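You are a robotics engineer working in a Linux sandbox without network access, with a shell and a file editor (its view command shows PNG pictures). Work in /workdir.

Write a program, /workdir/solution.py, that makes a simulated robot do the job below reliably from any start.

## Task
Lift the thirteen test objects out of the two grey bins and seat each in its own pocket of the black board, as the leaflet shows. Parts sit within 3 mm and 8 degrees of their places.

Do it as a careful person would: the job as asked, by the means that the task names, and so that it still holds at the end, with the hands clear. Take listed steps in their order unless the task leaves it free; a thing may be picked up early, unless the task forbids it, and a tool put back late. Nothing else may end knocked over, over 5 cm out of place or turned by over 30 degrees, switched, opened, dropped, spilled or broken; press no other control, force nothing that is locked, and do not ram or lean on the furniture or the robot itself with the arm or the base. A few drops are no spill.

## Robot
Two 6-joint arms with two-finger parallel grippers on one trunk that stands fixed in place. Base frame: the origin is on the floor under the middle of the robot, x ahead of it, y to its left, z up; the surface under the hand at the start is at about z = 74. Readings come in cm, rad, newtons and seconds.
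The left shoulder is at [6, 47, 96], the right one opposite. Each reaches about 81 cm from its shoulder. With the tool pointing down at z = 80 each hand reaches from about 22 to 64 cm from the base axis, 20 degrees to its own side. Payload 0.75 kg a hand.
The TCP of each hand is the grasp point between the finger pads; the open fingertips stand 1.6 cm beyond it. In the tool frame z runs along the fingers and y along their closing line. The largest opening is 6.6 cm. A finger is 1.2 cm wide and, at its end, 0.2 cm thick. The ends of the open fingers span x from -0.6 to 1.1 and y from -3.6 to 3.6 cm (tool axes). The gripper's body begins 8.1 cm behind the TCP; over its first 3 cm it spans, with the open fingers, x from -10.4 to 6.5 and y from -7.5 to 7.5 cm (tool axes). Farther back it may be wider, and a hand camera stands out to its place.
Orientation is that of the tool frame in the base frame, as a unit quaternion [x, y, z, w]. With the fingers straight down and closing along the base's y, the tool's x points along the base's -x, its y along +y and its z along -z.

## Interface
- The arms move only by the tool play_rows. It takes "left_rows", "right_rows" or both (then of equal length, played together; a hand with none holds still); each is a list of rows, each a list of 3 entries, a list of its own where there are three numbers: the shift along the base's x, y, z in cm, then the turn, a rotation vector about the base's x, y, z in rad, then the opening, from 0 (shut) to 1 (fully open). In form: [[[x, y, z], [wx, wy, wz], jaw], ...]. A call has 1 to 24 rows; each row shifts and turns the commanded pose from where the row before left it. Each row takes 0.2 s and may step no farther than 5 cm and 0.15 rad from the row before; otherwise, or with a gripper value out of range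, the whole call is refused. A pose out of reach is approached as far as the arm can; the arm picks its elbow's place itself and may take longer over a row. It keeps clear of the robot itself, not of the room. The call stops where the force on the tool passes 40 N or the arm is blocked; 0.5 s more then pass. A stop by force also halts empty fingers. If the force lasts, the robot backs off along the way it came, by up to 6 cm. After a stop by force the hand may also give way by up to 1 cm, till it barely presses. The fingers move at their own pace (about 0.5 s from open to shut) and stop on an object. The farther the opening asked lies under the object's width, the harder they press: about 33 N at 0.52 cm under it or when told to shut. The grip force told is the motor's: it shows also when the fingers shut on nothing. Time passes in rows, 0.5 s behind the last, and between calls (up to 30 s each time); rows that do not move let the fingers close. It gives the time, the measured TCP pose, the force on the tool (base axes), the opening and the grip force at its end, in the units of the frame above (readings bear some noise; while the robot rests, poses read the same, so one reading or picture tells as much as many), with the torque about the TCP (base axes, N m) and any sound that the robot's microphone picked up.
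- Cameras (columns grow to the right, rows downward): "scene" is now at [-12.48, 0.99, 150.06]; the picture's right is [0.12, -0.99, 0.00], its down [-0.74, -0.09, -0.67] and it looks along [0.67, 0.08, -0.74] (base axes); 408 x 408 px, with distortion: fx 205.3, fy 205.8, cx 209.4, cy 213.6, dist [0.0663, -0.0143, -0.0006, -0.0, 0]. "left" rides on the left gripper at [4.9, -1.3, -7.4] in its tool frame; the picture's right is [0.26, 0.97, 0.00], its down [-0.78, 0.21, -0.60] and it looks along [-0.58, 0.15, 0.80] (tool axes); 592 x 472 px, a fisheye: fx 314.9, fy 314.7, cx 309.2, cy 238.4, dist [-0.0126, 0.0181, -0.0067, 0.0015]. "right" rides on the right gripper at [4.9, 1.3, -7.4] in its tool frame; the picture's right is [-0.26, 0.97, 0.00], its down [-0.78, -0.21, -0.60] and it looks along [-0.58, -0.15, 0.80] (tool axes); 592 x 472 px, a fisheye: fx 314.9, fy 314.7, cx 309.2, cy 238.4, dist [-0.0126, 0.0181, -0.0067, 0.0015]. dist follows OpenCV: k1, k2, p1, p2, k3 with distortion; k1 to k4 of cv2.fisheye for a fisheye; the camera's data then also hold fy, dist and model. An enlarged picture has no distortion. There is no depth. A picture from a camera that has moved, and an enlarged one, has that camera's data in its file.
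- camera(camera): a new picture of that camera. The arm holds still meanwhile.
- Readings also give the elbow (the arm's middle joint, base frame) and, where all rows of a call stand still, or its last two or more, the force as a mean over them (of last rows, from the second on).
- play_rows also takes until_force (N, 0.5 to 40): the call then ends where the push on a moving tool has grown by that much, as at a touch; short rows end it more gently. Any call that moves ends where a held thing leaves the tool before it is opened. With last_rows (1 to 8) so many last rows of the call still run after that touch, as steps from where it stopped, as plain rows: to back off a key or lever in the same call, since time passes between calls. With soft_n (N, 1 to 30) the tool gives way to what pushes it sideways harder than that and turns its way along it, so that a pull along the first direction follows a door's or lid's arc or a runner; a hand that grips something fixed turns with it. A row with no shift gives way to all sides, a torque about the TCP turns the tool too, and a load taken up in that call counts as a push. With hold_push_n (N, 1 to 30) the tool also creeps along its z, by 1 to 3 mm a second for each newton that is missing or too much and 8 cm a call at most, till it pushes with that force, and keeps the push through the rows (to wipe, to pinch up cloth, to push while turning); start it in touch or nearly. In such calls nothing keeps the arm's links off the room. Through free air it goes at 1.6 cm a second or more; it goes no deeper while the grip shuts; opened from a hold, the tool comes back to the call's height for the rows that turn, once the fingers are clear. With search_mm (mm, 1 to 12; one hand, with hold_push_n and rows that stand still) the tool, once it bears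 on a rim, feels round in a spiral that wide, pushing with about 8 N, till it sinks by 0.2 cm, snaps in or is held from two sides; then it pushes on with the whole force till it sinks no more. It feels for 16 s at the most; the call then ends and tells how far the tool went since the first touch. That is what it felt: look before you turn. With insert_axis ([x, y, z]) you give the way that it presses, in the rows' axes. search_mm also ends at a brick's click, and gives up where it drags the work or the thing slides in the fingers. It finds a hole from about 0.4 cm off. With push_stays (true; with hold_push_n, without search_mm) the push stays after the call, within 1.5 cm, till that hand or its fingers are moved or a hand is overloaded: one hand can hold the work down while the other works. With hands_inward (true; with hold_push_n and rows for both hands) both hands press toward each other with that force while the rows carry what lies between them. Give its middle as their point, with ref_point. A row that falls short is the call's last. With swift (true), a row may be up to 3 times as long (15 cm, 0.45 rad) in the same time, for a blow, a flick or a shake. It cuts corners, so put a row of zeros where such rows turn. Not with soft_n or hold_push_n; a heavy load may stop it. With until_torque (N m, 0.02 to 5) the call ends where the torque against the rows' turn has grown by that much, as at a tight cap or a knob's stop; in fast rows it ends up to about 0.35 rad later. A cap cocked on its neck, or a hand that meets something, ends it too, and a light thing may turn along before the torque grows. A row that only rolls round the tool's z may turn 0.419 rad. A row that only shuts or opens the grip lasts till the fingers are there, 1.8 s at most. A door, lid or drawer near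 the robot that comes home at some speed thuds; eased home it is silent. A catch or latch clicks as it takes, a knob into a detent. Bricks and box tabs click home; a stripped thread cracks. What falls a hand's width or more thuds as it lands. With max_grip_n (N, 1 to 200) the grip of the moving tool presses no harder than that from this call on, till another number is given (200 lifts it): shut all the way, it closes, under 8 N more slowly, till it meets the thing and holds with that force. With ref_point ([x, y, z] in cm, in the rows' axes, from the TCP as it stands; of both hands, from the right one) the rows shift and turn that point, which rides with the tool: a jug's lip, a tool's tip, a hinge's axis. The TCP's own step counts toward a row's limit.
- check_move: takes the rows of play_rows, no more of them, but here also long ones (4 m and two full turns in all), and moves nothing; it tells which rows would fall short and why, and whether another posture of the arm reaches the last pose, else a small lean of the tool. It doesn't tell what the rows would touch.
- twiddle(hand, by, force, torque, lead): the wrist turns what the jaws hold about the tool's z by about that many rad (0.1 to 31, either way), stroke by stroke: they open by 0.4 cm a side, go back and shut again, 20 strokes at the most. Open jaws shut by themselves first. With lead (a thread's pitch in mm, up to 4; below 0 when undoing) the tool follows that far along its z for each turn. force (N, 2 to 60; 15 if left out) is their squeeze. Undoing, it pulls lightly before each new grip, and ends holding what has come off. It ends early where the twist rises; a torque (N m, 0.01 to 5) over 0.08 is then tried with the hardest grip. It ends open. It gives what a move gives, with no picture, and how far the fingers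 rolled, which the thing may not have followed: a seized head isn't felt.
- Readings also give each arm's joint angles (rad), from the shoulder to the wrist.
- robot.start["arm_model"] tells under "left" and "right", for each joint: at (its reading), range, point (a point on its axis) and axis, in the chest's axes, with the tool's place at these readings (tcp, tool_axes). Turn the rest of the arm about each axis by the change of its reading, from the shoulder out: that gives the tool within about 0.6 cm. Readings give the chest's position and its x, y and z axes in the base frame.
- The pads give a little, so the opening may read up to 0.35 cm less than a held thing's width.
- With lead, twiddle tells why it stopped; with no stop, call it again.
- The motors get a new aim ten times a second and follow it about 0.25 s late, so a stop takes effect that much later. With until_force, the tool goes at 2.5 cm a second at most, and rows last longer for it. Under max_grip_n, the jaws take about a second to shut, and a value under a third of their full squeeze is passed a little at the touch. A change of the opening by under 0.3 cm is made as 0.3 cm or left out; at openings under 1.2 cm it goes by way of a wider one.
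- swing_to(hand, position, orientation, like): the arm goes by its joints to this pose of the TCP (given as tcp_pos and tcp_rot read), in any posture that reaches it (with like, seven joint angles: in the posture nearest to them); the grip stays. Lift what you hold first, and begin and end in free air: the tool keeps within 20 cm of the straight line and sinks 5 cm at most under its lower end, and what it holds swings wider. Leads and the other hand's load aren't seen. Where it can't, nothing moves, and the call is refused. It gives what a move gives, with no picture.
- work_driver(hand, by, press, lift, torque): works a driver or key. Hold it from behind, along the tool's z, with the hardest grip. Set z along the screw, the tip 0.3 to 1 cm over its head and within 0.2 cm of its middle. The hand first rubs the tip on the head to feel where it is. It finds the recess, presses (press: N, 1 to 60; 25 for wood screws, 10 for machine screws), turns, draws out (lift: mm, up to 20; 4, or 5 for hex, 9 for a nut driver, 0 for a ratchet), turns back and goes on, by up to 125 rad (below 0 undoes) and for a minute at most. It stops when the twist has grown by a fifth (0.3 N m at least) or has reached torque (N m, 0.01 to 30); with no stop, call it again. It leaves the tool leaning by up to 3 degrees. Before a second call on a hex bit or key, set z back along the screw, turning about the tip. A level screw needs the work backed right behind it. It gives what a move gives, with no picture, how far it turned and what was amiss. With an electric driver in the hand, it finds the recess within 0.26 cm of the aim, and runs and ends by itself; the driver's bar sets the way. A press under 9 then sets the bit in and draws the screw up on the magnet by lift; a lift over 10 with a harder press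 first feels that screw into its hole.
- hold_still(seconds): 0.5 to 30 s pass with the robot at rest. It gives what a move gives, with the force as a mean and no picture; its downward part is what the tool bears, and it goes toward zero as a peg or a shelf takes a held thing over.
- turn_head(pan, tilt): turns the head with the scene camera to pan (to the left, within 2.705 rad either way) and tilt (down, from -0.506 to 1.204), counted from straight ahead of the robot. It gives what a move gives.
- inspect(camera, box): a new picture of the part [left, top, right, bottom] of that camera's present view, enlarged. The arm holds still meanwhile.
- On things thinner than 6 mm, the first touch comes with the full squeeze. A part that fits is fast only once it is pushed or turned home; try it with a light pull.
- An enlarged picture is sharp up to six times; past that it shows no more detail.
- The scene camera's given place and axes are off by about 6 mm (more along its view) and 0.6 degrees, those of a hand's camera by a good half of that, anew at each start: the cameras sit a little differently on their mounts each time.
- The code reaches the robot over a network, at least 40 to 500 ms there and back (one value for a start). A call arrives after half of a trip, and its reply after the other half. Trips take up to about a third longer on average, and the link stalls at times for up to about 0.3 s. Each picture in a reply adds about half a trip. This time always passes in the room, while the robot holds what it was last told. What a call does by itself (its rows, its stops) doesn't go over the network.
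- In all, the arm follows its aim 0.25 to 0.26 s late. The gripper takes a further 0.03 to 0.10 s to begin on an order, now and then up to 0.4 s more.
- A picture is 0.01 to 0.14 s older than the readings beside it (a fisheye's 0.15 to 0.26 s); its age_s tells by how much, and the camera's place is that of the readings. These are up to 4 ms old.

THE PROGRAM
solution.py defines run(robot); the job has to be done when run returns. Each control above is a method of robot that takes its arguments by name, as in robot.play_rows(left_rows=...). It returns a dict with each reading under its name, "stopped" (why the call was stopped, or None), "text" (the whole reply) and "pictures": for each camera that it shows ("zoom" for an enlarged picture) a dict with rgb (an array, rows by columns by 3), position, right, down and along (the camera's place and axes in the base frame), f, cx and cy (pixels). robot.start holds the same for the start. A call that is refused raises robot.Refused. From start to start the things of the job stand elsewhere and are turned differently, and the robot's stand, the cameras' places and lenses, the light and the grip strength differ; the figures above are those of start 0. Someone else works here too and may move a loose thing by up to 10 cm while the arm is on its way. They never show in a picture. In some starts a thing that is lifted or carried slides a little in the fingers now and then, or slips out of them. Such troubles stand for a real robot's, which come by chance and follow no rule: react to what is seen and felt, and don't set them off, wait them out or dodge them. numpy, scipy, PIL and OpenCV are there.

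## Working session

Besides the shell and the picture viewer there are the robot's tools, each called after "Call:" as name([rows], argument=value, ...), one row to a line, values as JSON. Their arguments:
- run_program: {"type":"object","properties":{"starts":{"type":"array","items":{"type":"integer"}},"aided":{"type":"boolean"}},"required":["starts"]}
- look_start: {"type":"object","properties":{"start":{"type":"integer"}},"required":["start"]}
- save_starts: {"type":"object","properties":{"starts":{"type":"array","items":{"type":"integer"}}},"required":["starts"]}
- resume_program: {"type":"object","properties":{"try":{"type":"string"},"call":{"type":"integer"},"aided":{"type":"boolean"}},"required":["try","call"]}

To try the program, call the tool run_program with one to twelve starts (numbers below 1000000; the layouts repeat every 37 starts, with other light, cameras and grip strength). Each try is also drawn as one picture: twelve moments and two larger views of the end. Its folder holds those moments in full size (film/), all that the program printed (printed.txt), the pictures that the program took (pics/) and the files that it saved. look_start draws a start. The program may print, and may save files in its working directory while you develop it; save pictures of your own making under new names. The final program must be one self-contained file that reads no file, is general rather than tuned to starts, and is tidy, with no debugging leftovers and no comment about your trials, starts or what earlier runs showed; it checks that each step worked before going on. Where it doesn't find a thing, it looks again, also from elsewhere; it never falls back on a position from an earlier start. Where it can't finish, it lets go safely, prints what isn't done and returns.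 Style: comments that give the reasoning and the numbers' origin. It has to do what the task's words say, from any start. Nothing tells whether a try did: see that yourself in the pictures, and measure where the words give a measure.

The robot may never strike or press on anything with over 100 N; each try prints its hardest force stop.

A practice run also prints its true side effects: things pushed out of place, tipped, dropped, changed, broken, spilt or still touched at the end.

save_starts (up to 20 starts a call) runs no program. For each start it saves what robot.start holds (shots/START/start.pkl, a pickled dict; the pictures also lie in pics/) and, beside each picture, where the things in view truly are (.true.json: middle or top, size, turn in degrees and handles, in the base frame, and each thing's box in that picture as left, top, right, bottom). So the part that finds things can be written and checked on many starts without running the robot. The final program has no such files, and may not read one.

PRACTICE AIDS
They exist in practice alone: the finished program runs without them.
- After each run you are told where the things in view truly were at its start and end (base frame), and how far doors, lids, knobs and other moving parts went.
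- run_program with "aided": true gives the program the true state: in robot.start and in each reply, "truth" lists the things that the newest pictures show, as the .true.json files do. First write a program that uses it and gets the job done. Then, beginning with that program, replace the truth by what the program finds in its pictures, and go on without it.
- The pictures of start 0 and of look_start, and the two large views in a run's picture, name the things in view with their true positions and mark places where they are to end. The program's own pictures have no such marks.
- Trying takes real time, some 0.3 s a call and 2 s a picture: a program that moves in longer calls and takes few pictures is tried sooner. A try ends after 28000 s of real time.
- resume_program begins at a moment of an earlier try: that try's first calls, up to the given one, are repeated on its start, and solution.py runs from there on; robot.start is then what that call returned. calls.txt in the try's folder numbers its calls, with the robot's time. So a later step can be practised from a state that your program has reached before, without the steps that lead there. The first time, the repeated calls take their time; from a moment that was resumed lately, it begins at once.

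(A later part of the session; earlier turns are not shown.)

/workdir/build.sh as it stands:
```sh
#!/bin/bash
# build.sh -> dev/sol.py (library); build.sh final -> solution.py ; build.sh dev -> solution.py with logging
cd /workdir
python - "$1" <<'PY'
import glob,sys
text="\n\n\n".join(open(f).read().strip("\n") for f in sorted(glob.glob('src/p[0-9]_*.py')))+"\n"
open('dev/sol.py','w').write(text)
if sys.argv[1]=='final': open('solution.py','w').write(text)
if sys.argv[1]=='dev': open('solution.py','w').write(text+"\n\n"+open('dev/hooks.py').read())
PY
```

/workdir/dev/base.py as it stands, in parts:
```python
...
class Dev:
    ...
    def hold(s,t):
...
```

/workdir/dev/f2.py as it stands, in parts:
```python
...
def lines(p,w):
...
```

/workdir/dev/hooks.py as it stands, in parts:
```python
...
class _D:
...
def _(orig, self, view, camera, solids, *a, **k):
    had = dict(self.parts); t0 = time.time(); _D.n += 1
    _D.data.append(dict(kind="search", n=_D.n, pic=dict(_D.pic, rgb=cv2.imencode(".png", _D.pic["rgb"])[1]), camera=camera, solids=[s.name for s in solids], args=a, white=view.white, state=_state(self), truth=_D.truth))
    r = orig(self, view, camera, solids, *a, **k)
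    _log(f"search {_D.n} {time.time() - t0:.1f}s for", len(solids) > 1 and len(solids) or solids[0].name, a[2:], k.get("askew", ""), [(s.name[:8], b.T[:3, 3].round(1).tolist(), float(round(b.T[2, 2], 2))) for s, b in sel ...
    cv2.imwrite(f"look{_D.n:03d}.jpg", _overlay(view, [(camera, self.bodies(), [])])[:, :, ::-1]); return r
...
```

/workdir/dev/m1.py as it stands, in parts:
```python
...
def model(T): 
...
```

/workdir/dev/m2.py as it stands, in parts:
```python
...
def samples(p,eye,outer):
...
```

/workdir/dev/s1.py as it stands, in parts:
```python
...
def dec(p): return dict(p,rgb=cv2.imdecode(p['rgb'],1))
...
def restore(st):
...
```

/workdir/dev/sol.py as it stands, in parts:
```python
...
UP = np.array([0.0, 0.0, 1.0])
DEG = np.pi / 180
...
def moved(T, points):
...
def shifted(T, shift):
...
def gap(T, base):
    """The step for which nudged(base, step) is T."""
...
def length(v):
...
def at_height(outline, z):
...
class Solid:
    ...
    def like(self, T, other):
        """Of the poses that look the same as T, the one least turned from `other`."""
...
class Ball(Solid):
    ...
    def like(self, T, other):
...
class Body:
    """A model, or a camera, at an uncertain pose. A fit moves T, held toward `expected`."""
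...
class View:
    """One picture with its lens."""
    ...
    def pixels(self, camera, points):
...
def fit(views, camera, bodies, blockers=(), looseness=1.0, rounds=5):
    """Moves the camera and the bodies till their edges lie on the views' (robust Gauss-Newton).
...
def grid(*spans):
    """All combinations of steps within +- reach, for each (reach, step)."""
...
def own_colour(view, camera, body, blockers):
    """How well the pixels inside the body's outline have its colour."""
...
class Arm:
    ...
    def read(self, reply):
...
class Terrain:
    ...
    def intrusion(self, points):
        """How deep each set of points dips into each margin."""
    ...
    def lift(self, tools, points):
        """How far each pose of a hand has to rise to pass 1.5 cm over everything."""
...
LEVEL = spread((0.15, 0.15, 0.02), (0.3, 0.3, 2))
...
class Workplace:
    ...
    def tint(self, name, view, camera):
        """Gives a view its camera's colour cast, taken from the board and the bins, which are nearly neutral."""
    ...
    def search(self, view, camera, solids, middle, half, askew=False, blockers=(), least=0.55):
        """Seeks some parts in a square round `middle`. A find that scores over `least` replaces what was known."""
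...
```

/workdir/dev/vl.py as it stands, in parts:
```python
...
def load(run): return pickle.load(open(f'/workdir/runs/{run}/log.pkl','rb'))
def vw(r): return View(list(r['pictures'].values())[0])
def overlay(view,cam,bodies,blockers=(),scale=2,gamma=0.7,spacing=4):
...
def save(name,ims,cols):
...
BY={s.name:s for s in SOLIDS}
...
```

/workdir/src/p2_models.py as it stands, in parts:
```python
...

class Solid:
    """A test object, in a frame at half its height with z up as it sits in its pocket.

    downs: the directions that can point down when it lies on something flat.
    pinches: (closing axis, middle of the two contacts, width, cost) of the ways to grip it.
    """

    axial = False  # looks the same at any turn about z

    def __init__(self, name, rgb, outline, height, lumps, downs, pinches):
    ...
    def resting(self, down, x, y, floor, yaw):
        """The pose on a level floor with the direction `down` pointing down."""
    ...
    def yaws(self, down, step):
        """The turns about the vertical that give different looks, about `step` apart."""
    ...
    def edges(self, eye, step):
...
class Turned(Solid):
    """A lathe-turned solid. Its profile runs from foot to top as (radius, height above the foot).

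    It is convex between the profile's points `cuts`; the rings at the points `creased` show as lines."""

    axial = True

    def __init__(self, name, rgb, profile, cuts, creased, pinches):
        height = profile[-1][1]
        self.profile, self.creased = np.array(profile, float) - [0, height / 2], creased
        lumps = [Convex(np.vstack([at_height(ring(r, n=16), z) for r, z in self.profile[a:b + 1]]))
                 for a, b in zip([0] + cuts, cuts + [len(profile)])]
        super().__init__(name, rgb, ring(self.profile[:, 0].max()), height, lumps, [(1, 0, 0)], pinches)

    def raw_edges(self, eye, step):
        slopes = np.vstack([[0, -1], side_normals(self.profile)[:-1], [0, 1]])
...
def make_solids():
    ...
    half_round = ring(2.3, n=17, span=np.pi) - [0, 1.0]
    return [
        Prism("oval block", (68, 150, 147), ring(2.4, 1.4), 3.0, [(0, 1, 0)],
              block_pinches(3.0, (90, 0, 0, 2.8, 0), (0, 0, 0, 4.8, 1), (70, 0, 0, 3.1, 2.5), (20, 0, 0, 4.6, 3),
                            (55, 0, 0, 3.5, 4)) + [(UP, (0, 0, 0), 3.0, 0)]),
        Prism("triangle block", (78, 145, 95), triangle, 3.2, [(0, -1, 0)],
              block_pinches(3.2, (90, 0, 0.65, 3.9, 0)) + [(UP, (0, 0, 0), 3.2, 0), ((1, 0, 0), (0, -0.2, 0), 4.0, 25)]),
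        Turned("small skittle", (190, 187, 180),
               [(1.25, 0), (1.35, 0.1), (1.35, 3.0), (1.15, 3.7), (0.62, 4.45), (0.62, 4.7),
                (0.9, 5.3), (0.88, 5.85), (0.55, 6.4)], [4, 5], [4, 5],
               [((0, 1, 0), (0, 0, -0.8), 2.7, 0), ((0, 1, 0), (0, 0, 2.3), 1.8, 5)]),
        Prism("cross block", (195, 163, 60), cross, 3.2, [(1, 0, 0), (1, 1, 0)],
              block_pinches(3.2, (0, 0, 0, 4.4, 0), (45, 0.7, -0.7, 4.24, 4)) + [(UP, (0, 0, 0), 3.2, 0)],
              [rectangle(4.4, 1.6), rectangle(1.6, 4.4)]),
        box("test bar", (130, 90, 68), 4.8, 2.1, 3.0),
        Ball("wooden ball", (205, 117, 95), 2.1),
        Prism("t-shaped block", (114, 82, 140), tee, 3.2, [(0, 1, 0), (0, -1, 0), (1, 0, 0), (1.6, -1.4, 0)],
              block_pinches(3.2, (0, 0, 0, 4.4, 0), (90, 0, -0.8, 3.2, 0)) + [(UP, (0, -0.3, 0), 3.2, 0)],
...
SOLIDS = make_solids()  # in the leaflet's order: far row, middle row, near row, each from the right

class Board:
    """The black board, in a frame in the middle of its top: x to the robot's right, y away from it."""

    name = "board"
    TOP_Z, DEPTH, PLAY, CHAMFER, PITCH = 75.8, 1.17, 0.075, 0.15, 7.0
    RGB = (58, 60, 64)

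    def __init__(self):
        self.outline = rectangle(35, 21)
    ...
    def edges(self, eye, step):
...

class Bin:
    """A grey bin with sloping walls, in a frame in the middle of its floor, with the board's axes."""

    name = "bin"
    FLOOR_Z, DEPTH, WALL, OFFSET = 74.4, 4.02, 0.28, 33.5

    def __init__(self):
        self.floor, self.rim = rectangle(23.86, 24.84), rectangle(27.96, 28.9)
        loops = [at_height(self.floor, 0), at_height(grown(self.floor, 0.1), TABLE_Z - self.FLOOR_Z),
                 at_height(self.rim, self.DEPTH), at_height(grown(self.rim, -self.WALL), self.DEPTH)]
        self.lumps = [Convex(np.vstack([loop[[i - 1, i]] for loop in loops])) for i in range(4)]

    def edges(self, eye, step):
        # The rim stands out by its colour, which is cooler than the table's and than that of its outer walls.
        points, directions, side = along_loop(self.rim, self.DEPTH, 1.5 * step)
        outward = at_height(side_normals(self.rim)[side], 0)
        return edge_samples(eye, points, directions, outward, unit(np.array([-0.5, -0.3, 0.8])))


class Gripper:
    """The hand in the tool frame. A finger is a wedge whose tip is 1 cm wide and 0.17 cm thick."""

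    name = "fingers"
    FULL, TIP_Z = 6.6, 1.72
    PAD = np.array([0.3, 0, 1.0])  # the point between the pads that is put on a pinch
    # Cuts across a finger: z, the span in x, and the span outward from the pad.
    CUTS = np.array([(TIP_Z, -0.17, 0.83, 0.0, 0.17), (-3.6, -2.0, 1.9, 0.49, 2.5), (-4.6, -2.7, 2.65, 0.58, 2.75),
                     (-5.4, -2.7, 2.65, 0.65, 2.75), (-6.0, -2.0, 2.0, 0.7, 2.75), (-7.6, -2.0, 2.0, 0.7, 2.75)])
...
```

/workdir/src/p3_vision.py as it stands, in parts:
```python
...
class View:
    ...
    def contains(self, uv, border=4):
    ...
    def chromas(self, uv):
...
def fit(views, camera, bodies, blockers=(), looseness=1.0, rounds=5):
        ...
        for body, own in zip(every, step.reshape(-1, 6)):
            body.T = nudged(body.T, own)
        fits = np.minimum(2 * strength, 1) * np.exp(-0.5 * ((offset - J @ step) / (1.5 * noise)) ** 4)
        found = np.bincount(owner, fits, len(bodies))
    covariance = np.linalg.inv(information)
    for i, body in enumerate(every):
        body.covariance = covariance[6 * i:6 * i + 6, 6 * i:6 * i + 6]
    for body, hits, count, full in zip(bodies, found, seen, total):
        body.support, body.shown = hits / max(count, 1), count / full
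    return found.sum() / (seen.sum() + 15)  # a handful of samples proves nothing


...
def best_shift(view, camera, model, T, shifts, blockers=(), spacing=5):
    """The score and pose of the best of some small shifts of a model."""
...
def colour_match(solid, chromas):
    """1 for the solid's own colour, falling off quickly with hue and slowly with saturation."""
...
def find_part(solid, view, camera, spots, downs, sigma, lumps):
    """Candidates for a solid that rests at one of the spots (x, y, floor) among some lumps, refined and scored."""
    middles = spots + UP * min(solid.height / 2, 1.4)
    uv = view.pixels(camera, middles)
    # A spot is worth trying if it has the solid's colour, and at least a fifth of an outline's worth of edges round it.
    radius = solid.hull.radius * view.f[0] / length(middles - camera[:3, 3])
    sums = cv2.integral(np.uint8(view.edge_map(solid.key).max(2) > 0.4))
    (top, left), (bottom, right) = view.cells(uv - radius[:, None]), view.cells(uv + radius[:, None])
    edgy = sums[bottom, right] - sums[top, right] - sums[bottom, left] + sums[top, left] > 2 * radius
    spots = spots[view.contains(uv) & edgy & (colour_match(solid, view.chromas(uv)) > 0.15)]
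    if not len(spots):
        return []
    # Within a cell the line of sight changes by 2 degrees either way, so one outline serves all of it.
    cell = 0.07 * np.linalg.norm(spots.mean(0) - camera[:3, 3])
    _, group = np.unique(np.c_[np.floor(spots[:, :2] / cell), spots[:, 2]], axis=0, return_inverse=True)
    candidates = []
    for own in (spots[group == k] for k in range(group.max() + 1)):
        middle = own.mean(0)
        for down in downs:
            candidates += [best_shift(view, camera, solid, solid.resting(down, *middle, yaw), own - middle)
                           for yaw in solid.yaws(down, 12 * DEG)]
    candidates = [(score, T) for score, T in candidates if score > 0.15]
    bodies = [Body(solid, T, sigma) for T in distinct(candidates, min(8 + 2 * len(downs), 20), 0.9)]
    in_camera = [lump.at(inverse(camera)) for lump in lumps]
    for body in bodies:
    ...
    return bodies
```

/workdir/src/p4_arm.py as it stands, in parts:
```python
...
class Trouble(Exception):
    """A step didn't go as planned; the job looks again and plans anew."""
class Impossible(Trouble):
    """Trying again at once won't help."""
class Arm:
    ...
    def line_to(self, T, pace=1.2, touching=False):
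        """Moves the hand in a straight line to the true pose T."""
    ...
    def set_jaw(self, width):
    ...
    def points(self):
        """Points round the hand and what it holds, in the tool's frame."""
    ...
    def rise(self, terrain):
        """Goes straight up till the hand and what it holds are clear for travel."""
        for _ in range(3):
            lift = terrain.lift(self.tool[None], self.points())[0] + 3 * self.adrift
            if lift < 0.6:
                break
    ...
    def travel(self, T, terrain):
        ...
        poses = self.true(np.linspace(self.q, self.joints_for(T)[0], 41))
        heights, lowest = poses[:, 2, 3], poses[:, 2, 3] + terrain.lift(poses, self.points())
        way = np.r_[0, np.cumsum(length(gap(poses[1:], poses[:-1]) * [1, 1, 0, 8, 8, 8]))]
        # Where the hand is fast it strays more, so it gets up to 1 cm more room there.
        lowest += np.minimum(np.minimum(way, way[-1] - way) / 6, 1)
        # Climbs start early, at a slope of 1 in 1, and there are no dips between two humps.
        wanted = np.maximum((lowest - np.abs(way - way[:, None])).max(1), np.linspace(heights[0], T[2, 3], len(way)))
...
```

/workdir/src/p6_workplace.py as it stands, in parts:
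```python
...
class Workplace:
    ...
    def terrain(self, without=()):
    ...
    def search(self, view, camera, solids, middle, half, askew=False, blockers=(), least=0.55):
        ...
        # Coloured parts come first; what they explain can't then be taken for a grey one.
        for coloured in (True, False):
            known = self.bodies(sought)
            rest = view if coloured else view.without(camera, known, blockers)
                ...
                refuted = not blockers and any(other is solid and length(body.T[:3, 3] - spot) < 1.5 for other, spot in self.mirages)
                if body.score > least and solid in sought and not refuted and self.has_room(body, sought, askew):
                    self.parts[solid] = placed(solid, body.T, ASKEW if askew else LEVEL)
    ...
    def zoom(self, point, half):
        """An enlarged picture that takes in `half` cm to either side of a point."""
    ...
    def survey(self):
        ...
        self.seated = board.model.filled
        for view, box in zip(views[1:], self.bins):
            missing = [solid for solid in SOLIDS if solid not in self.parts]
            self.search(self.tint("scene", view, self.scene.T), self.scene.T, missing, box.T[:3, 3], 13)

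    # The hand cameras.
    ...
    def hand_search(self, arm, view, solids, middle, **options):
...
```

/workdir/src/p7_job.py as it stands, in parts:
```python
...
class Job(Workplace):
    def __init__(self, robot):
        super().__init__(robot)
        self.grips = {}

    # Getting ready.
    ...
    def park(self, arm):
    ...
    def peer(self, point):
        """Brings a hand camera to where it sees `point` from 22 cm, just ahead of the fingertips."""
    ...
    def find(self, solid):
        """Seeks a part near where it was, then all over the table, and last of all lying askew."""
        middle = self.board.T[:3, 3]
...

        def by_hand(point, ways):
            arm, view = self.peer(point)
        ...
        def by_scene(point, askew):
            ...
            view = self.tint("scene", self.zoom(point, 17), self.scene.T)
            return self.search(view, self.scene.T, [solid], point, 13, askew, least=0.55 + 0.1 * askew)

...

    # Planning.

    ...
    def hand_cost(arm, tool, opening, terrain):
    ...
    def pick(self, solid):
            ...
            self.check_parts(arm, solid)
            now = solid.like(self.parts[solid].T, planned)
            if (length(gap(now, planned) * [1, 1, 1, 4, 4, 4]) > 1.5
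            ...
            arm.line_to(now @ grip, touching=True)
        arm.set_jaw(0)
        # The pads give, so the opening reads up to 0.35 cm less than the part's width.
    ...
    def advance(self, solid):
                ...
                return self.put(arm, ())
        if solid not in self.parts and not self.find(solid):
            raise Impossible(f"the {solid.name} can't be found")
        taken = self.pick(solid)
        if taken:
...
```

```bash
cd /workdir/dev && cat v4.py v5.py; cat > s4.py <<'EOF'
from s1 import *
D=[d for d in pickle.load(open(f'/workdir/runs/013_start0/data.pkl','rb')) if d['kind']=='look']
ims=[]
for name in ('small skittle','wooden spool','steel cylinder'):
    s=BY[name]; c=[]
    for d in D:
        if name in d['state']['parts'] and d['sup'].get(name,(0,0))[1]>0.9:
            cam=d['after']@d['mount']; T=d['state']['parts'][name][0]; e=cam[:3,3]-T[:3,3]
            c.append((length(e),np.degrees(np.arcsin(e[2]/length(e))),d,cam,T))
    c.sort(key=lambda x:x[0]); pick=[c[0],min(c[:25],key=lambda x:x[1]),c[len(c)//4]]
    for dist,el,d,cam,T in pick:
        v=View(dec(d['pic'])); b=Body(s,T,LEVEL); fit([v],Body(None,cam),[b]); u,w=v.pixels(cam,b.T[:3,3]); sc=3
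        print(name,d['n'],round(dist,1),round(el),round(b.support,2))
        im=overlay(v,cam,[b],scale=sc,spacing=3); r=70
        im=np.pad(im,((r*sc,r*sc),(r*sc,r*sc),(0,0))); ims.append(im[int(w*sc):int(w*sc)+2*r*sc,int(u*sc):int(u*sc)+2*r*sc][::-1,::-1])
save('a.png',ims,3)
EOF
python s4.py
```

```text
from vl import *
L=load('005_start0'); B=flat_pose(55.04,5.05,75.8,-90*DEG)
truth={t['name']:t for t in L[0][1]['truth']}
parts={s:Body(s,truth_pose(truth[s.name]),spread((.05,.05,0),(0,0,.5))) for s in SOLIDS}
fixed=[Body(Board(),B)]+[Body(Bin(),B@pose(t=(sg*Bin.OFFSET,0,Bin.FLOOR_Z-Board.TOP_Z))) for sg in(-1,1)]
out=[]; cam=None
for t,r in L:
    if t=='bin' or t.startswith('obj'):
        v=vw(r); h=r['cam']; st=r['state']
        if v.fisheye is not None:
            cam=Body(None,v.given,spread(0.7,3))
            g=Gripper(1 if h=='left' else -1); tool=pose(Rotation.from_quat(st[h+'_tcp_rot']).as_matrix(),st[h+'_tcp_pos']); bl=[l.at(inverse(v.given)@tool) for l in g.lumps]
            bodies=fixed+list(parts.values())
            for b in bodies: b.T=b.expected
            t0=time.time(); aim_camera(v,cam,bodies,bl,8*DEG); sup=fit([v],cam,bodies,bl,looseness=0.4)
            print(t,h,round(sup,2),gap(cam.T,v.given)*[1,1,1,57,57,57],round(time.time()-t0,2),[ (b.model.name[:4],round(b.support,2)) for b in bodies if b.shown>.3])
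        out.append((t,r['pictures'],cam.T,{s.name:b.T for s,b in parts.items()}))
pickle.dump(out,open('objviews.pkl','wb'))
print([o[0] for o in out])
ims=[]
for t,p,C,P in out:
    if t[4:] in('small skittle','wooden spool','steel cylinder'):
        v=View(list(p.values())[0]); ims.append(overlay(v,C,[Body(BY[t[4:]],P[t[4:]])],scale=1.0,spacing=8))
print(len(ims)); save('a.png',ims[:9],3)
from vl import *
ims=[]
for i in range(12):
    s=pickle.load(open(f'/workdir/shots/{i}/start.pkl','rb')); p=s['pictures']['scene']; v=View(p)
    # dark blob nearest to the expected place
    g=grid((20,.25),(35,.25))+[55,0]; P=at_height(g,75.8); loc=(P-v.given[:3,3])@v.given[:3,:3]; xy=loc[:,:2]/loc[:,2:]; r2=(xy**2).sum(1,keepdims=True)
    uv=xy*(1+p['dist'][0]*r2+p['dist'][1]*r2**2)*v.f+v.centre
    im=cv2.remap(v.rgb,uv.reshape(161,281,2).astype(np.float32),None,cv2.INTER_LINEAR)[::-1,::-1].copy()
    im[80,:]=im[80,:]//2+[120,0,0]; im[:,140]=im[:,140]//2+[120,0,0]
    cv2.putText(im,str(i),(5,20),0,.6,(0,0,255),2); ims.append(cv2.resize(im,None,fx=1.6,fy=1.6))
save('a.png',ims,4)
small skittle 40 9.7 32 0.74
small skittle 40 9.7 32 0.74
small skittle 39 12.7 49 0.64
wooden spool 113 11.7 55 0.64
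wooden spool 113 11.7 55 0.64
wooden spool 107 11.9 67 0.87
steel cylinder 164 11.3 58 0.75
steel cylinder 89 17.8 29 0.69
steel cylinder 162 14.1 62 0.71
```

View /workdir/dev/a.png

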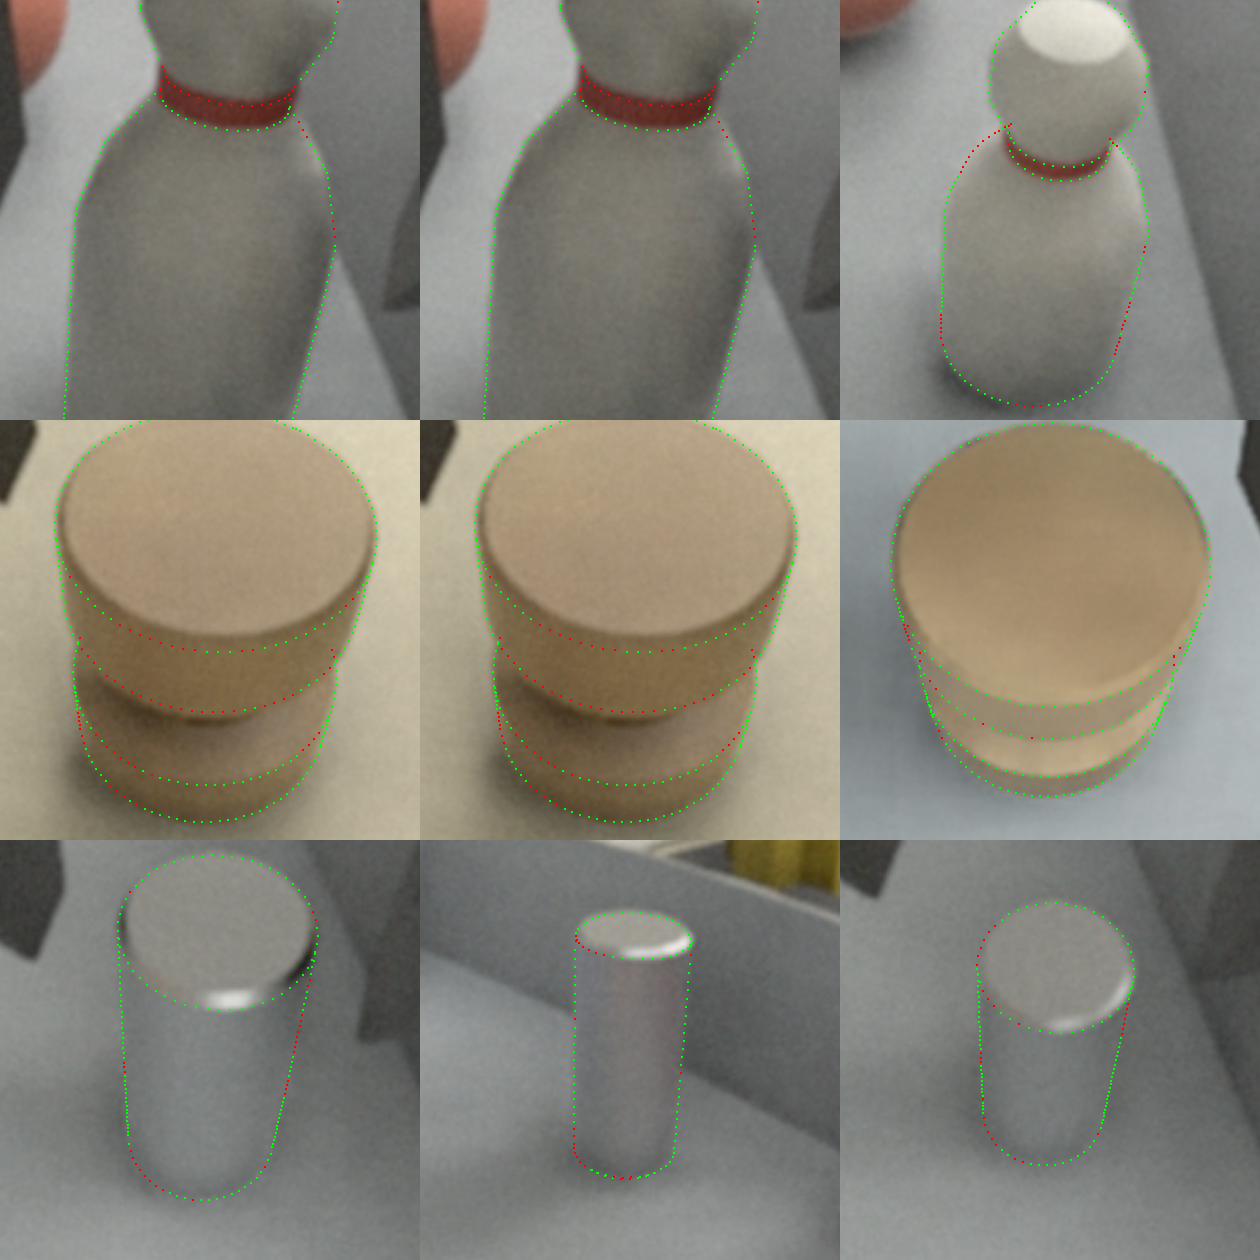

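```bash
cd /workdir && python - <<'EOF'
import re
p='src/p2_models.py'; t=open(p).read()
t=t.replace("""(0.62, 4.45), (0.62, 4.7),
                (0.9, 5.3), (0.88, 5.85), (0.55, 6.4)], [4, 5], [4, 5],""","""(0.62, 4.45), (0.62, 4.8),
                (0.9, 5.3), (0.88, 5.85), (0.55, 6.4)], [4, 5], [4, 5, 8],""")
open(p,'w').write(t)
EOF
./build.sh; cd dev; cat > s5.py <<'EOF'
from s1 import *
SC=pickle.load(open('sc.pkl','rb')); ims=[]
for st in (1,2,3,6,7):
    L=load(f'007_start{st}'); V=[vw(r) for t,r in L if t=='scene']; C,B,bins=SC[st]
    job=restore(dict(board=B,bins=bins,parts={},seated=[]))
    v=V[1]; job.search(job.tint('scene',v,C),C,SOLIDS,job.bins[0].T[:3,3],13,least=0.45)
    for n in ('small skittle','steel cylinder'):
        p=job.parts[BY[n]]; b=Body(p.model,p.T,LEVEL); fit([v],Body(None,C),[b])
        print(st,n,round(b.support,2),round(own_colour(v,C,b,[]),2))
        u,w=v.pixels(C,b.T[:3,3]); sc=3; r=40
        im=np.pad(overlay(v,C,[b],scale=sc,spacing=3,gamma=1),((r*sc,r*sc),(r*sc,r*sc),(0,0))); ims.append(im[int(w*sc):int(w*sc)+2*r*sc,int(u*sc):int(u*sc)+2*r*sc])
save('a.png',ims[::2]+ims[1::2],5)
EOF
python s5.py
```

```text
1 small skittle 0.53 1.0
1 steel cylinder 0.83 1.0
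2 small skittle 0.51 1.0
2 steel cylinder 0.64 1.0
3 small skittle 0.68 1.0
3 steel cylinder 0.65 1.0
6 small skittle 0.68 1.0
6 steel cylinder 0.72 1.0
7 small skittle 0.54 1.0
7 steel cylinder 0.72 1.0
```

View /workdir/dev/a.png

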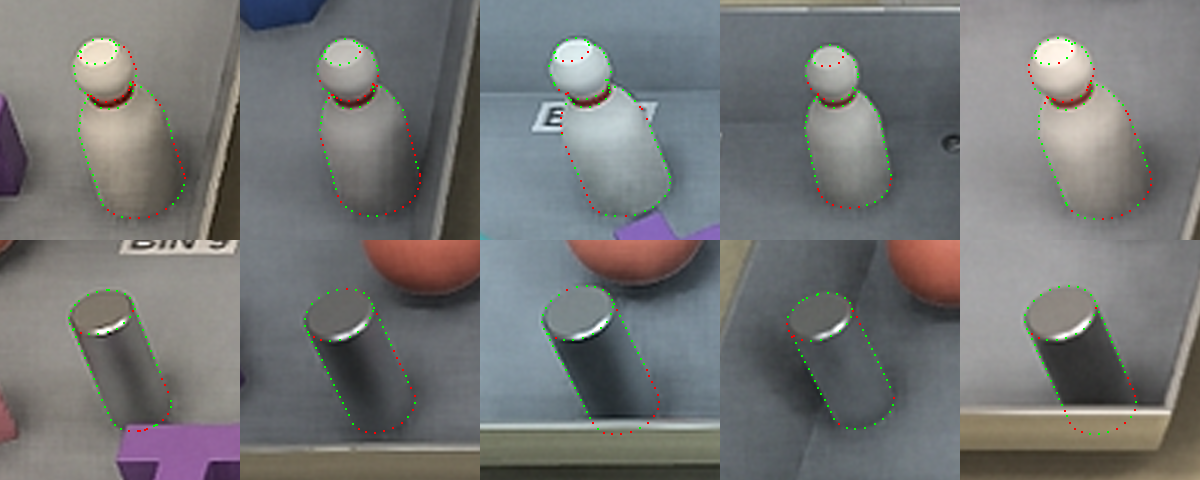

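```bash
cd /workdir && python - <<'EOF'
p='src/p3_vision.py'; t=open(p).read()
old=t[t.index("    edgy = sums[bottom"):t.index("    candidates = [(score, T) for score, T in candidates if score > 0.15]")]
new='''    edginess = (sums[bottom, right] - sums[top, right] - sums[bottom, left] + sums[top, left]) / radius
    worth = view.contains(uv) & (edginess > 2) & (colour_match(solid, view.chromas(uv)) > 0.15)
    if not worth.any():
        return []
    # Within a cell the line of sight changes by 3 degrees either way, so one outline serves all of it.
    spots, cell = spots[worth], 0.11 * length(spots[worth].mean(0) - camera[:3, 3])
    _, group = np.unique(np.c_[np.floor(spots[:, :2] / cell), spots[:, 2]], axis=0, return_inverse=True)
    ways = [(down, yaw) for down in downs for yaw in solid.yaws(down, 12 * DEG)]
    candidates = []
    # An outline takes about a millisecond, so with many ways to lie only the edgiest cells are tried.
    for k in sorted(set(group), key=lambda k: -edginess[worth][group == k].max())[:max(6000 // len(ways), 20)]:
        middle = spots[group == k].mean(0)
        candidates += [best_shift(view, camera, solid, solid.resting(down, *middle, yaw), spots[group == k] - middle)
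                       for down, yaw in ways]
'''
t=t.replace(old,new)
t=t.replace("body.support, body.shown = hits / max(count, 1), count / full","body.support, body.shown = min(hits / max(count, 1) / body.model.CLARITY, 1), count / full")
open(p,'w').write(t)
p='src/p2_models.py'; t=open(p).read()
t=t.replace('''class Solid:
    """A test object''','''class Model:
    """Something that can be fitted to a picture: it has `lumps`, and `edges(eye, step)` gives its edge samples."""

    CLARITY = 1.0  # how much of its outline shows, compared with that of a coloured block


class Solid(Model):
    """A test object''')
t=t.replace('''show as lines."""

    axial = True
''','''show as lines."""

    axial = True
    CLARITY = 0.8  # rounded sides of a dull colour shade off into what is behind them
''')
t=t.replace("class Board:","class Board(Model):").replace("class Bin:","class Bin(Model):").replace("class Gripper:","class Gripper(Model):")
open(p,'w').write(t)
p='src/p6_workplace.py'; t=open(p).read()
t=t.replace("if body.score > least and solid in sought","if body.score > least + 0.15 * askew and solid in sought")
open(p,'w').write(t)
p='src/p7_job.py'; t=open(p).read()
t=t.replace(", point, 13, askew, least=0.55 + 0.1 * askew)",", point, 13, askew)")
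open(p,'w').write(t)
EOF
./build.sh; cd dev; python s2.py
```

```text
1 oval 0.91/0.34 tria 0.95/0.23 smal 0.66/0.33 cros 0.83/0.10 bar 0.94/0.33 ball 0.98/0.00 t-sh 0.82/0.00 spoo 0.92/0.15 cube 0.89/0.34 rubb 0.87/0.51 hexa 0.88/0.31 half 0.94/0.14 stee 1.00/0.47 3.5s
2 oval 0.98/0.07 tria 0.94/0.16 smal 0.66/0.39 cros 0.84/0.00 bar 0.91/0.27 ball 0.94/0.00 t-sh 0.90/0.00 spoo 0.90/0.15 cube 0.94/0.28 rubb 0.92/0.57 hexa 0.88/0.00 half 0.89/0.12 stee 0.78/0.49 3.2s
3 oval 0.97/0.00 tria 0.94/0.37 smal 0.86/0.35 cros 0.97/0.00 bar 0.94/0.31 ball 0.91/0.00 t-sh 0.74/0.00 spoo 0.91/0.20 cube 0.92/0.22 rubb 0.91/0.54 hexa 0.94/0.19 half 0.91/0.16 stee 0.89/0.41 3.1s
6 oval 0.90/0.00 tria 0.96/0.19 smal 0.85/0.31 cros 0.80/0.18 bar 0.89/0.36 ball 0.95/0.00 t-sh 0.81/0.00 spoo 0.88/0.26 cube 0.96/0.25 rubb 0.82/0.39 hexa 0.94/0.00 half 0.96/0.13 stee 0.90/0.51 3.0s
7 oval 0.95/0.00 tria 0.94/0.18 smal 0.70/0.29 cros 0.93/0.16 bar 0.93/0.28 ball 0.92/0.00 t-sh 0.87/0.00 spoo 0.99/0.21 cube 0.87/0.21 rubb 0.81/0.53 hexa 0.89/0.16 half 0.95/0.15 stee 1.00/0.37 3.2s
136 False 6.0s [([64.2, 8.8, 78.3], 0.48), ([47.7, -6.0, 76.5], 0.32)] False
138 False 9.2s [([45.9, 4.2, 78.3], 0.36), ([46.3, 1.1, 78.3], 0.3)] False
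140 False 5.7s [([44.3, 16.9, 76.5], 0.32), ([41.0, -5.1, 76.5], 0.26)] False
141 True 19.1s [([43.4, 1.8, 78.3], 0.66), ([42.7, 1.3, 75.8], 0.52)] False
172 False 9.4s [([46.7, -6.3, 77.2], 0.54), ([48.6, -7.6, 76.5], 0.43)] False
174 False 6.2s [([42.5, -7.9, 75.4], 0.25), ([42.5, -5.7, 75.4], 0.23)] False
175 True 20.3s [([44.1, -5.3, 78.5], 0.68), ([44.0, 3.7, 78.6], 0.6)] False
176 False 1.5s [([43.8, 7.7, 76.5], 0.32), ([43.8, 7.7, 76.5], 0.31)] False
177 False 1.8s [([52.0, -22.6, 75.1], 0.81), ([52.0, -22.6, 75.1], 0.79)] True
```

```bash
cd /workdir && python - <<'EOF'
p='src/p6_workplace.py'; t=open(p).read()
t=t.replace('''        for view, box in zip(views[1:], self.bins):
            missing = [solid for solid in SOLIDS if solid not in self.parts]
            self.search(self.tint("scene", view, self.scene.T), self.scene.T, missing, box.T[:3, 3], 13)
''','''        # A weak find in one bin is believed only if the other has nothing better.
        for least, (view, box) in itertools.product((0.7, 0.55), list(zip(views[1:], self.bins))):
            missing = [solid for solid in SOLIDS if solid not in self.parts]
            self.search(self.tint("scene", view, self.scene.T), self.scene.T, missing, box.T[:3, 3], 13, least=least)
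''')
t=t.replace('''        for coloured in (True, False):
            known''','''        for coloured in sorted({solid.coloured for solid in solids}, reverse=True):
            known''')
open(p,'w').write(t)

p='src/p7_job.py'; t=open(p).read()
old=t[t.index('''        """Seeks a part near where it was'''):t.index("        def by_hand(point, ways):")]
t=t.replace(old,'''        """Seeks a part where it was, then all over the table, and last of all lying askew anywhere."""
        middle, bins = self.board.T[:3, 3], [box.T[:3, 3] for box in self.bins]
        likely = [self.last_seen[solid]] if solid in self.last_seen else bins
        near = self.last_seen.setdefault(solid, middle)
        tiles = sorted(middle + at_height(grid((22, 22), (46, 23)) - (3, 0), 0), key=lambda tile: length(tile - near))

''')
old=t[t.index("        def by_hand(point, ways):"):t.index("    # Planning.")]
t=t.replace(old,'''        def by_hand(point):
            arm, view = self.peer(point)
            return arm and any(self.hand_search(arm, view, [solid], point, askew=askew) for askew in (False, True))

        def by_scene(point, askew):
            for arm in self.arms:
                self.park(arm)
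            view = self.tint("scene", self.zoom(point, 17), self.scene.T)
            return self.search(view, self.scene.T, [solid], point, 13, askew)

        return (any(map(by_hand, likely)) or any(by_scene(tile, False) for tile in tiles)
                or any(map(by_hand, (middle, *bins))) or any(by_scene(tile, True) for tile in tiles))

''')
t=t.replace('''        if solid not in self.parts and not self.find(solid):
            raise Impossible(f"the {solid.name} can't be found")
''','''        # Any missing part could be in the hand's way, so all are sought first.
        for other in SOLIDS:
            if other not in self.parts and other not in self.given_up and not self.find(other):
                self.given_up.add(other)
        if solid not in self.parts:
            raise Impossible(f"the {solid.name} can't be found")
''')
t=t.replace('''        self.grips = {}
''','''        self.grips, self.given_up = {}, set()
''')
t=t.replace('''        for _ in range(3):
            for solid in (solid for row''','''        for _ in range(3):
            self.given_up.clear()
            for solid in (solid for row''')
old=t[t.index("            now = solid.like(self.parts[solid].T, planned)"):t.index("        arm.set_jaw(0)")]
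t=t.replace(old,'''            now, terrain = solid.like(self.parts[solid].T, planned), self.terrain([solid])
            # Where the fingertips would graze something, the grip may be up to 0.25 cm shallower.
            tool = now @ grip
            tool = shifted(tool, UP * np.clip(terrain.intrusion(moved(tool, arm.gripper.points(opening)))[0], 0, 0.25))
            if length(gap(now, planned) * [1, 1, 1, 4, 4, 4]) > 1.5 or self.hand_cost(arm, tool, opening, terrain) > allowed:
                raise Trouble(f"the grip planned for the {solid.name} no longer suits")
            arm.line_to(shifted(tool, UP * height))
        if length(gap(arm.tool, tool)[:3]) > 0.25:
            arm.line_to(tool, touching=True)
''')
open(p,'w').write(t)

p='src/p4_arm.py'; t=open(p).read()
t=t.replace('''        heights, lowest = poses[:, 2, 3], poses[:, 2, 3] + terrain.lift(poses, self.points())
''','''        heights, lifts = poses[:, 2, 3], terrain.lift(poses, self.points())
        if self.cargo is None:
            # Someone may have moved a part, so an empty hand passes 1.5 cm over the tallest that a bin could hold.
            tallest = Bin.FLOOR_Z + max(solid.height for solid in SOLIDS)
            lifts = np.maximum(lifts, tallest + 1.5 - moved(poses, self.points())[..., 2].min(1))
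''')
t=t.replace('''        lowest += np.minimum(np.minimum(way, way[-1] - way) / 6, 1)
''','''        lowest = heights + lifts + np.minimum(np.minimum(way, way[-1] - way) / 6, 1)
''')
open(p,'w').write(t)
EOF
./build.sh dev && cd dev && python s2.py 2>&1 | head -5 | cut -c1-100
```

```text
1 oval 0.91/0.34 tria 0.95/0.23 smal 0.66/0.33 cros 0.83/0.10 bar 0.94/0.33 ball 0.98/0.00 t-sh 0.82
2 oval 0.98/0.07 tria 0.94/0.16 smal 0.66/0.39 cros 0.84/0.00 bar 0.91/0.27 ball 0.94/0.00 t-sh 0.90
3 oval 0.97/0.00 tria 0.94/0.37 smal 0.86/0.35 cros 0.97/0.00 bar 0.94/0.31 ball 0.91/0.00 t-sh 0.74
6 oval 0.90/0.00 tria 0.96/0.19 smal 0.85/0.31 cros 0.80/0.18 bar 0.89/0.36 ball 0.95/0.00 t-sh 0.81
7 oval 0.95/0.00 tria 0.94/0.18 smal 0.70/0.29 cros 0.93/0.16 bar 0.93/0.28 ball 0.92/0.00 t-sh 0.87
```

Call:
run_program(starts=[10,6], aided=true)

```text
start 10: the program ran to its end; ended at 10 s after 8 calls; force stops 0; side effects: none; picture: runs/014_start10/film.png
truly, at the start (base frame, cm): cross block middle [61.9, -22.0, 76.0], turned -126.0 degrees; small skittle middle [63.7, 49.1, 77.6], turned -70.0 degrees; triangle block middle [53.1, -29.2, 76.0], turned -129.0 degrees; oval block middle [49.7, 31.4, 75.9], turned 138.0 degrees; test cube middle [70.1, -22.4, 76.0], turned 144.0 degrees; wooden spool middle [64.5, -29.9, 76.6], turned 47.0 degrees; t-shaped block middle [56.5, 32.7, 76.0], turned 68.0 degrees; wooden ball middle [56.7, 39.2, 76.5], turned -91.0 degrees; test bar middle [51.4, -20.2, 75.9], turned -121.0 degrees; steel cylinder middle [64.2, 32.9, 76.8], turned -170.0 degrees; half-round block middle [67.7, 43.3, 76.0], turned 119.0 degrees; hexagon block middle [54.1, 45.4, 76.1], turned -103.0 degrees; rubber slab middle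 [60.1, -36.6, 75.8], turned -8.0 degrees
truly, at the end (base frame, cm): cross block middle [61.9, -22.0, 76.0], turned -126.0 degrees; small skittle middle [63.7, 49.1, 77.6], turned -70.0 degrees; triangle block middle [53.1, -29.2, 76.0], turned -129.0 degrees; oval block middle [49.7, 31.4, 75.9], turned 138.0 degrees; test cube middle [70.1, -22.4, 76.0], turned 144.0 degrees; wooden spool middle [64.5, -29.9, 76.6], turned 47.0 degrees; t-shaped block middle [56.5, 32.7, 76.0], turned 68.0 degrees; wooden ball middle [56.7, 39.2, 76.5], turned -91.0 degrees; test bar middle [51.4, -20.2, 75.9], turned -121.0 degrees; steel cylinder middle [64.2, 32.9, 76.8], turned -170.0 degrees; half-round block middle [67.7, 43.3, 76.0], turned 119.0 degrees; hexagon block middle [54.1, 45.4, 76.1], turned -103.0 degrees; rubber slab middle [60.1, -36.6, 75.8], turned -8.0 degrees
et(s) is not b][:1 if len(solids) > 1 else 9], len(self.parts))
                                                                                          ~~~~~~^^^
IndexError: list index out of range

start 6: the program ran to its end; ended at 8 s after 8 calls; force stops 0; side effects: none; picture: runs/014_start6/film.png
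truly, at the start (base frame, cm): cross block middle [63.9, -41.0, 76.0], turned -84.0 degrees; small skittle middle [64.1, 21.1, 77.6], turned -82.0 degrees; triangle block middle [56.1, -34.3, 76.0], turned 7.0 degrees; oval block middle [51.2, 20.9, 75.9], turned 102.0 degrees; test cube middle [56.4, -41.4, 76.0], turned 111.0 degrees; wooden spool middle [48.5, -46.1, 76.6], turned 66.0 degrees; t-shaped block middle [53.5, 28.0, 76.0], turned -59.0 degrees; wooden ball middle [53.0, 36.7, 76.5], turned 99.0 degrees; test bar middle [46.0, -29.4, 75.9], turned 120.0 degrees; steel cylinder middle [47.7, 39.0, 76.8], turned -71.0 degrees; half-round block middle [62.5, 30.0, 76.0], turned 46.0 degrees; hexagon block middle [45.0, 22.9, 76.1], turned -76.0 degrees; rubber slab middle [57.5, -47.5, 75.8], turned -158.0 degrees
truly, at the end (base frame, cm): cross block middle [63.9, -41.0, 76.0], turned -84.0 degrees; small skittle middle [64.1, 21.1, 77.6], turned -82.0 degrees; triangle block middle [56.1, -34.3, 76.0], turned 7.0 degrees; oval block middle [51.2, 20.9, 75.9], turned 102.0 degrees; test cube middle [56.4, -41.4, 76.0], turned 111.0 degrees; wooden spool middle [48.5, -46.1, 76.6], turned 66.0 degrees; t-shaped block middle [53.5, 28.0, 76.0], turned -59.0 degrees; wooden ball middle [53.0, 36.7, 76.5], turned 99.0 degrees; test bar middle [46.0, -29.4, 75.9], turned 120.0 degrees; steel cylinder middle [47.7, 39.0, 76.8], turned -71.0 degrees; half-round block middle [62.5, 30.0, 76.0], turned 46.0 degrees; hexagon block middle [45.0, 22.9, 76.1], turned -76.0 degrees; rubber slab middle [57.5, -47.5, 75.8], turned -158.0 degrees
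et(s) is not b][:1 if len(solids) > 1 else 9], len(self.parts))
                                                                                          ~~~~~~^^^
IndexError: list index out of range
```

```bash
cd /workdir && python - <<'EOF'
p='dev/hooks.py'; t=open(p).read()
t=t.replace("    had = dict(self.parts); t0 = time.time(); _D.n += 1\n","    if not solids: return orig(self, view, camera, solids, *a, **k)\n    had = dict(self.parts); t0 = time.time(); _D.n += 1\n")
open(p,'w').write(t)
EOF
./build.sh dev
```

```text
(no output)
```

Call:
run_program(starts=[10,6], aided=true)

```text
start 10: the program ran to its end; ended at 1850 s after 758 calls; force stops 0; side effects: none; picture: runs/015_start10/film.png
truly, at the start (base frame, cm): cross block middle [61.9, -22.0, 76.0], turned -126.0 degrees; small skittle middle [63.7, 49.1, 77.6], turned -70.0 degrees; triangle block middle [53.1, -29.2, 76.0], turned -129.0 degrees; oval block middle [49.7, 31.4, 75.9], turned 138.0 degrees; test cube middle [70.1, -22.4, 76.0], turned 144.0 degrees; wooden spool middle [64.5, -29.9, 76.6], turned 47.0 degrees; t-shaped block middle [56.5, 32.7, 76.0], turned 68.0 degrees; wooden ball middle [56.7, 39.2, 76.5], turned -91.0 degrees; test bar middle [51.4, -20.2, 75.9], turned -121.0 degrees; steel cylinder middle [64.2, 32.9, 76.8], turned -170.0 degrees; half-round block middle [67.7, 43.3, 76.0], turned 119.0 degrees; hexagon block middle [54.1, 45.4, 76.1], turned -103.0 degrees; rubber slab middle [60.1, -36.6, 75.8], turned -8.0 degrees
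truly, at the end (base frame, cm): cross block middle [66.9, 15.5, 76.2], turned 0.0 degrees; small skittle middle [67.1, 8.5, 77.8], turned 171.0 degrees; triangle block middle [41.7, 1.6, 75.6], turned -45.0 degrees; oval block middle [67.1, -5.6, 76.1], turned 90.0 degrees; test cube middle [60.0, 19.1, 76.2], turned -180.0 degrees; wooden spool middle [60.0, 12.0, 76.8], turned 116.0 degrees; t-shaped block middle [59.3, 5.0, 76.2], turned -90.0 degrees; wooden ball middle [60.0, -1.9, 76.7], turned -90.0 degrees; test bar middle [59.9, -9.0, 76.1], turned 90.0 degrees; steel cylinder middle [53.0, 15.5, 77.0], turned -100.0 degrees; half-round block middle [53.1, 8.6, 76.2], turned -90.0 degrees; hexagon block middle [53.0, 1.5, 76.3], turned -91.0 degrees; rubber slab middle [52.9, -5.6, 76.0], turned 90.0 degrees
Not done: the triangle block isn't in its pocket (no grip takes the triangle block to its pocket).

start 6: the program ran to its end; ended at 950 s after 467 calls; force stops 0; side effects: none; picture: runs/015_start6/film.png
truly, at the start (base frame, cm): cross block middle [63.9, -41.0, 76.0], turned -84.0 degrees; small skittle middle [64.1, 21.1, 77.6], turned -82.0 degrees; triangle block middle [56.1, -34.3, 76.0], turned 7.0 degrees; oval block middle [51.2, 20.9, 75.9], turned 102.0 degrees; test cube middle [56.4, -41.4, 76.0], turned 111.0 degrees; wooden spool middle [48.5, -46.1, 76.6], turned 66.0 degrees; t-shaped block middle [53.5, 28.0, 76.0], turned -59.0 degrees; wooden ball middle [53.0, 36.7, 76.5], turned 99.0 degrees; test bar middle [46.0, -29.4, 75.9], turned 120.0 degrees; steel cylinder middle [47.7, 39.0, 76.8], turned -71.0 degrees; half-round block middle [62.5, 30.0, 76.0], turned 46.0 degrees; hexagon block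 middle [45.0, 22.9, 76.1], turned -76.0 degrees; rubber slab middle [57.5, -47.5, 75.8], turned -158.0 degrees
truly, at the end (base frame, cm): cross block middle [62.1, 5.6, 76.2], turned -90.0 degrees; small skittle middle [62.0, -1.5, 77.8], turned -57.0 degrees; triangle block middle [62.7, -8.5, 76.2], turned -89.0 degrees; oval block middle [62.0, -15.5, 76.1], turned 90.0 degrees; test cube middle [55.1, 8.9, 76.2], turned -90.0 degrees; wooden spool middle [55.0, 2.0, 76.8], turned 178.0 degrees; t-shaped block middle [54.2, -4.9, 76.2], turned -89.0 degrees; wooden ball middle [55.0, -12.0, 76.7], turned 109.0 degrees; test bar middle [55.0, -19.1, 76.1], turned -90.0 degrees; steel cylinder middle [48.0, 5.5, 77.0], turned -71.0 degrees; half-round block middle [48.1, -1.4, 76.2], turned -90.0 degrees; hexagon block middle [48.1, -8.5, 76.3], turned 29.0 degrees; rubber slab middle [48.1, -15.5, 76.0], turned -90.0 degrees
All thirteen parts are seated.
```

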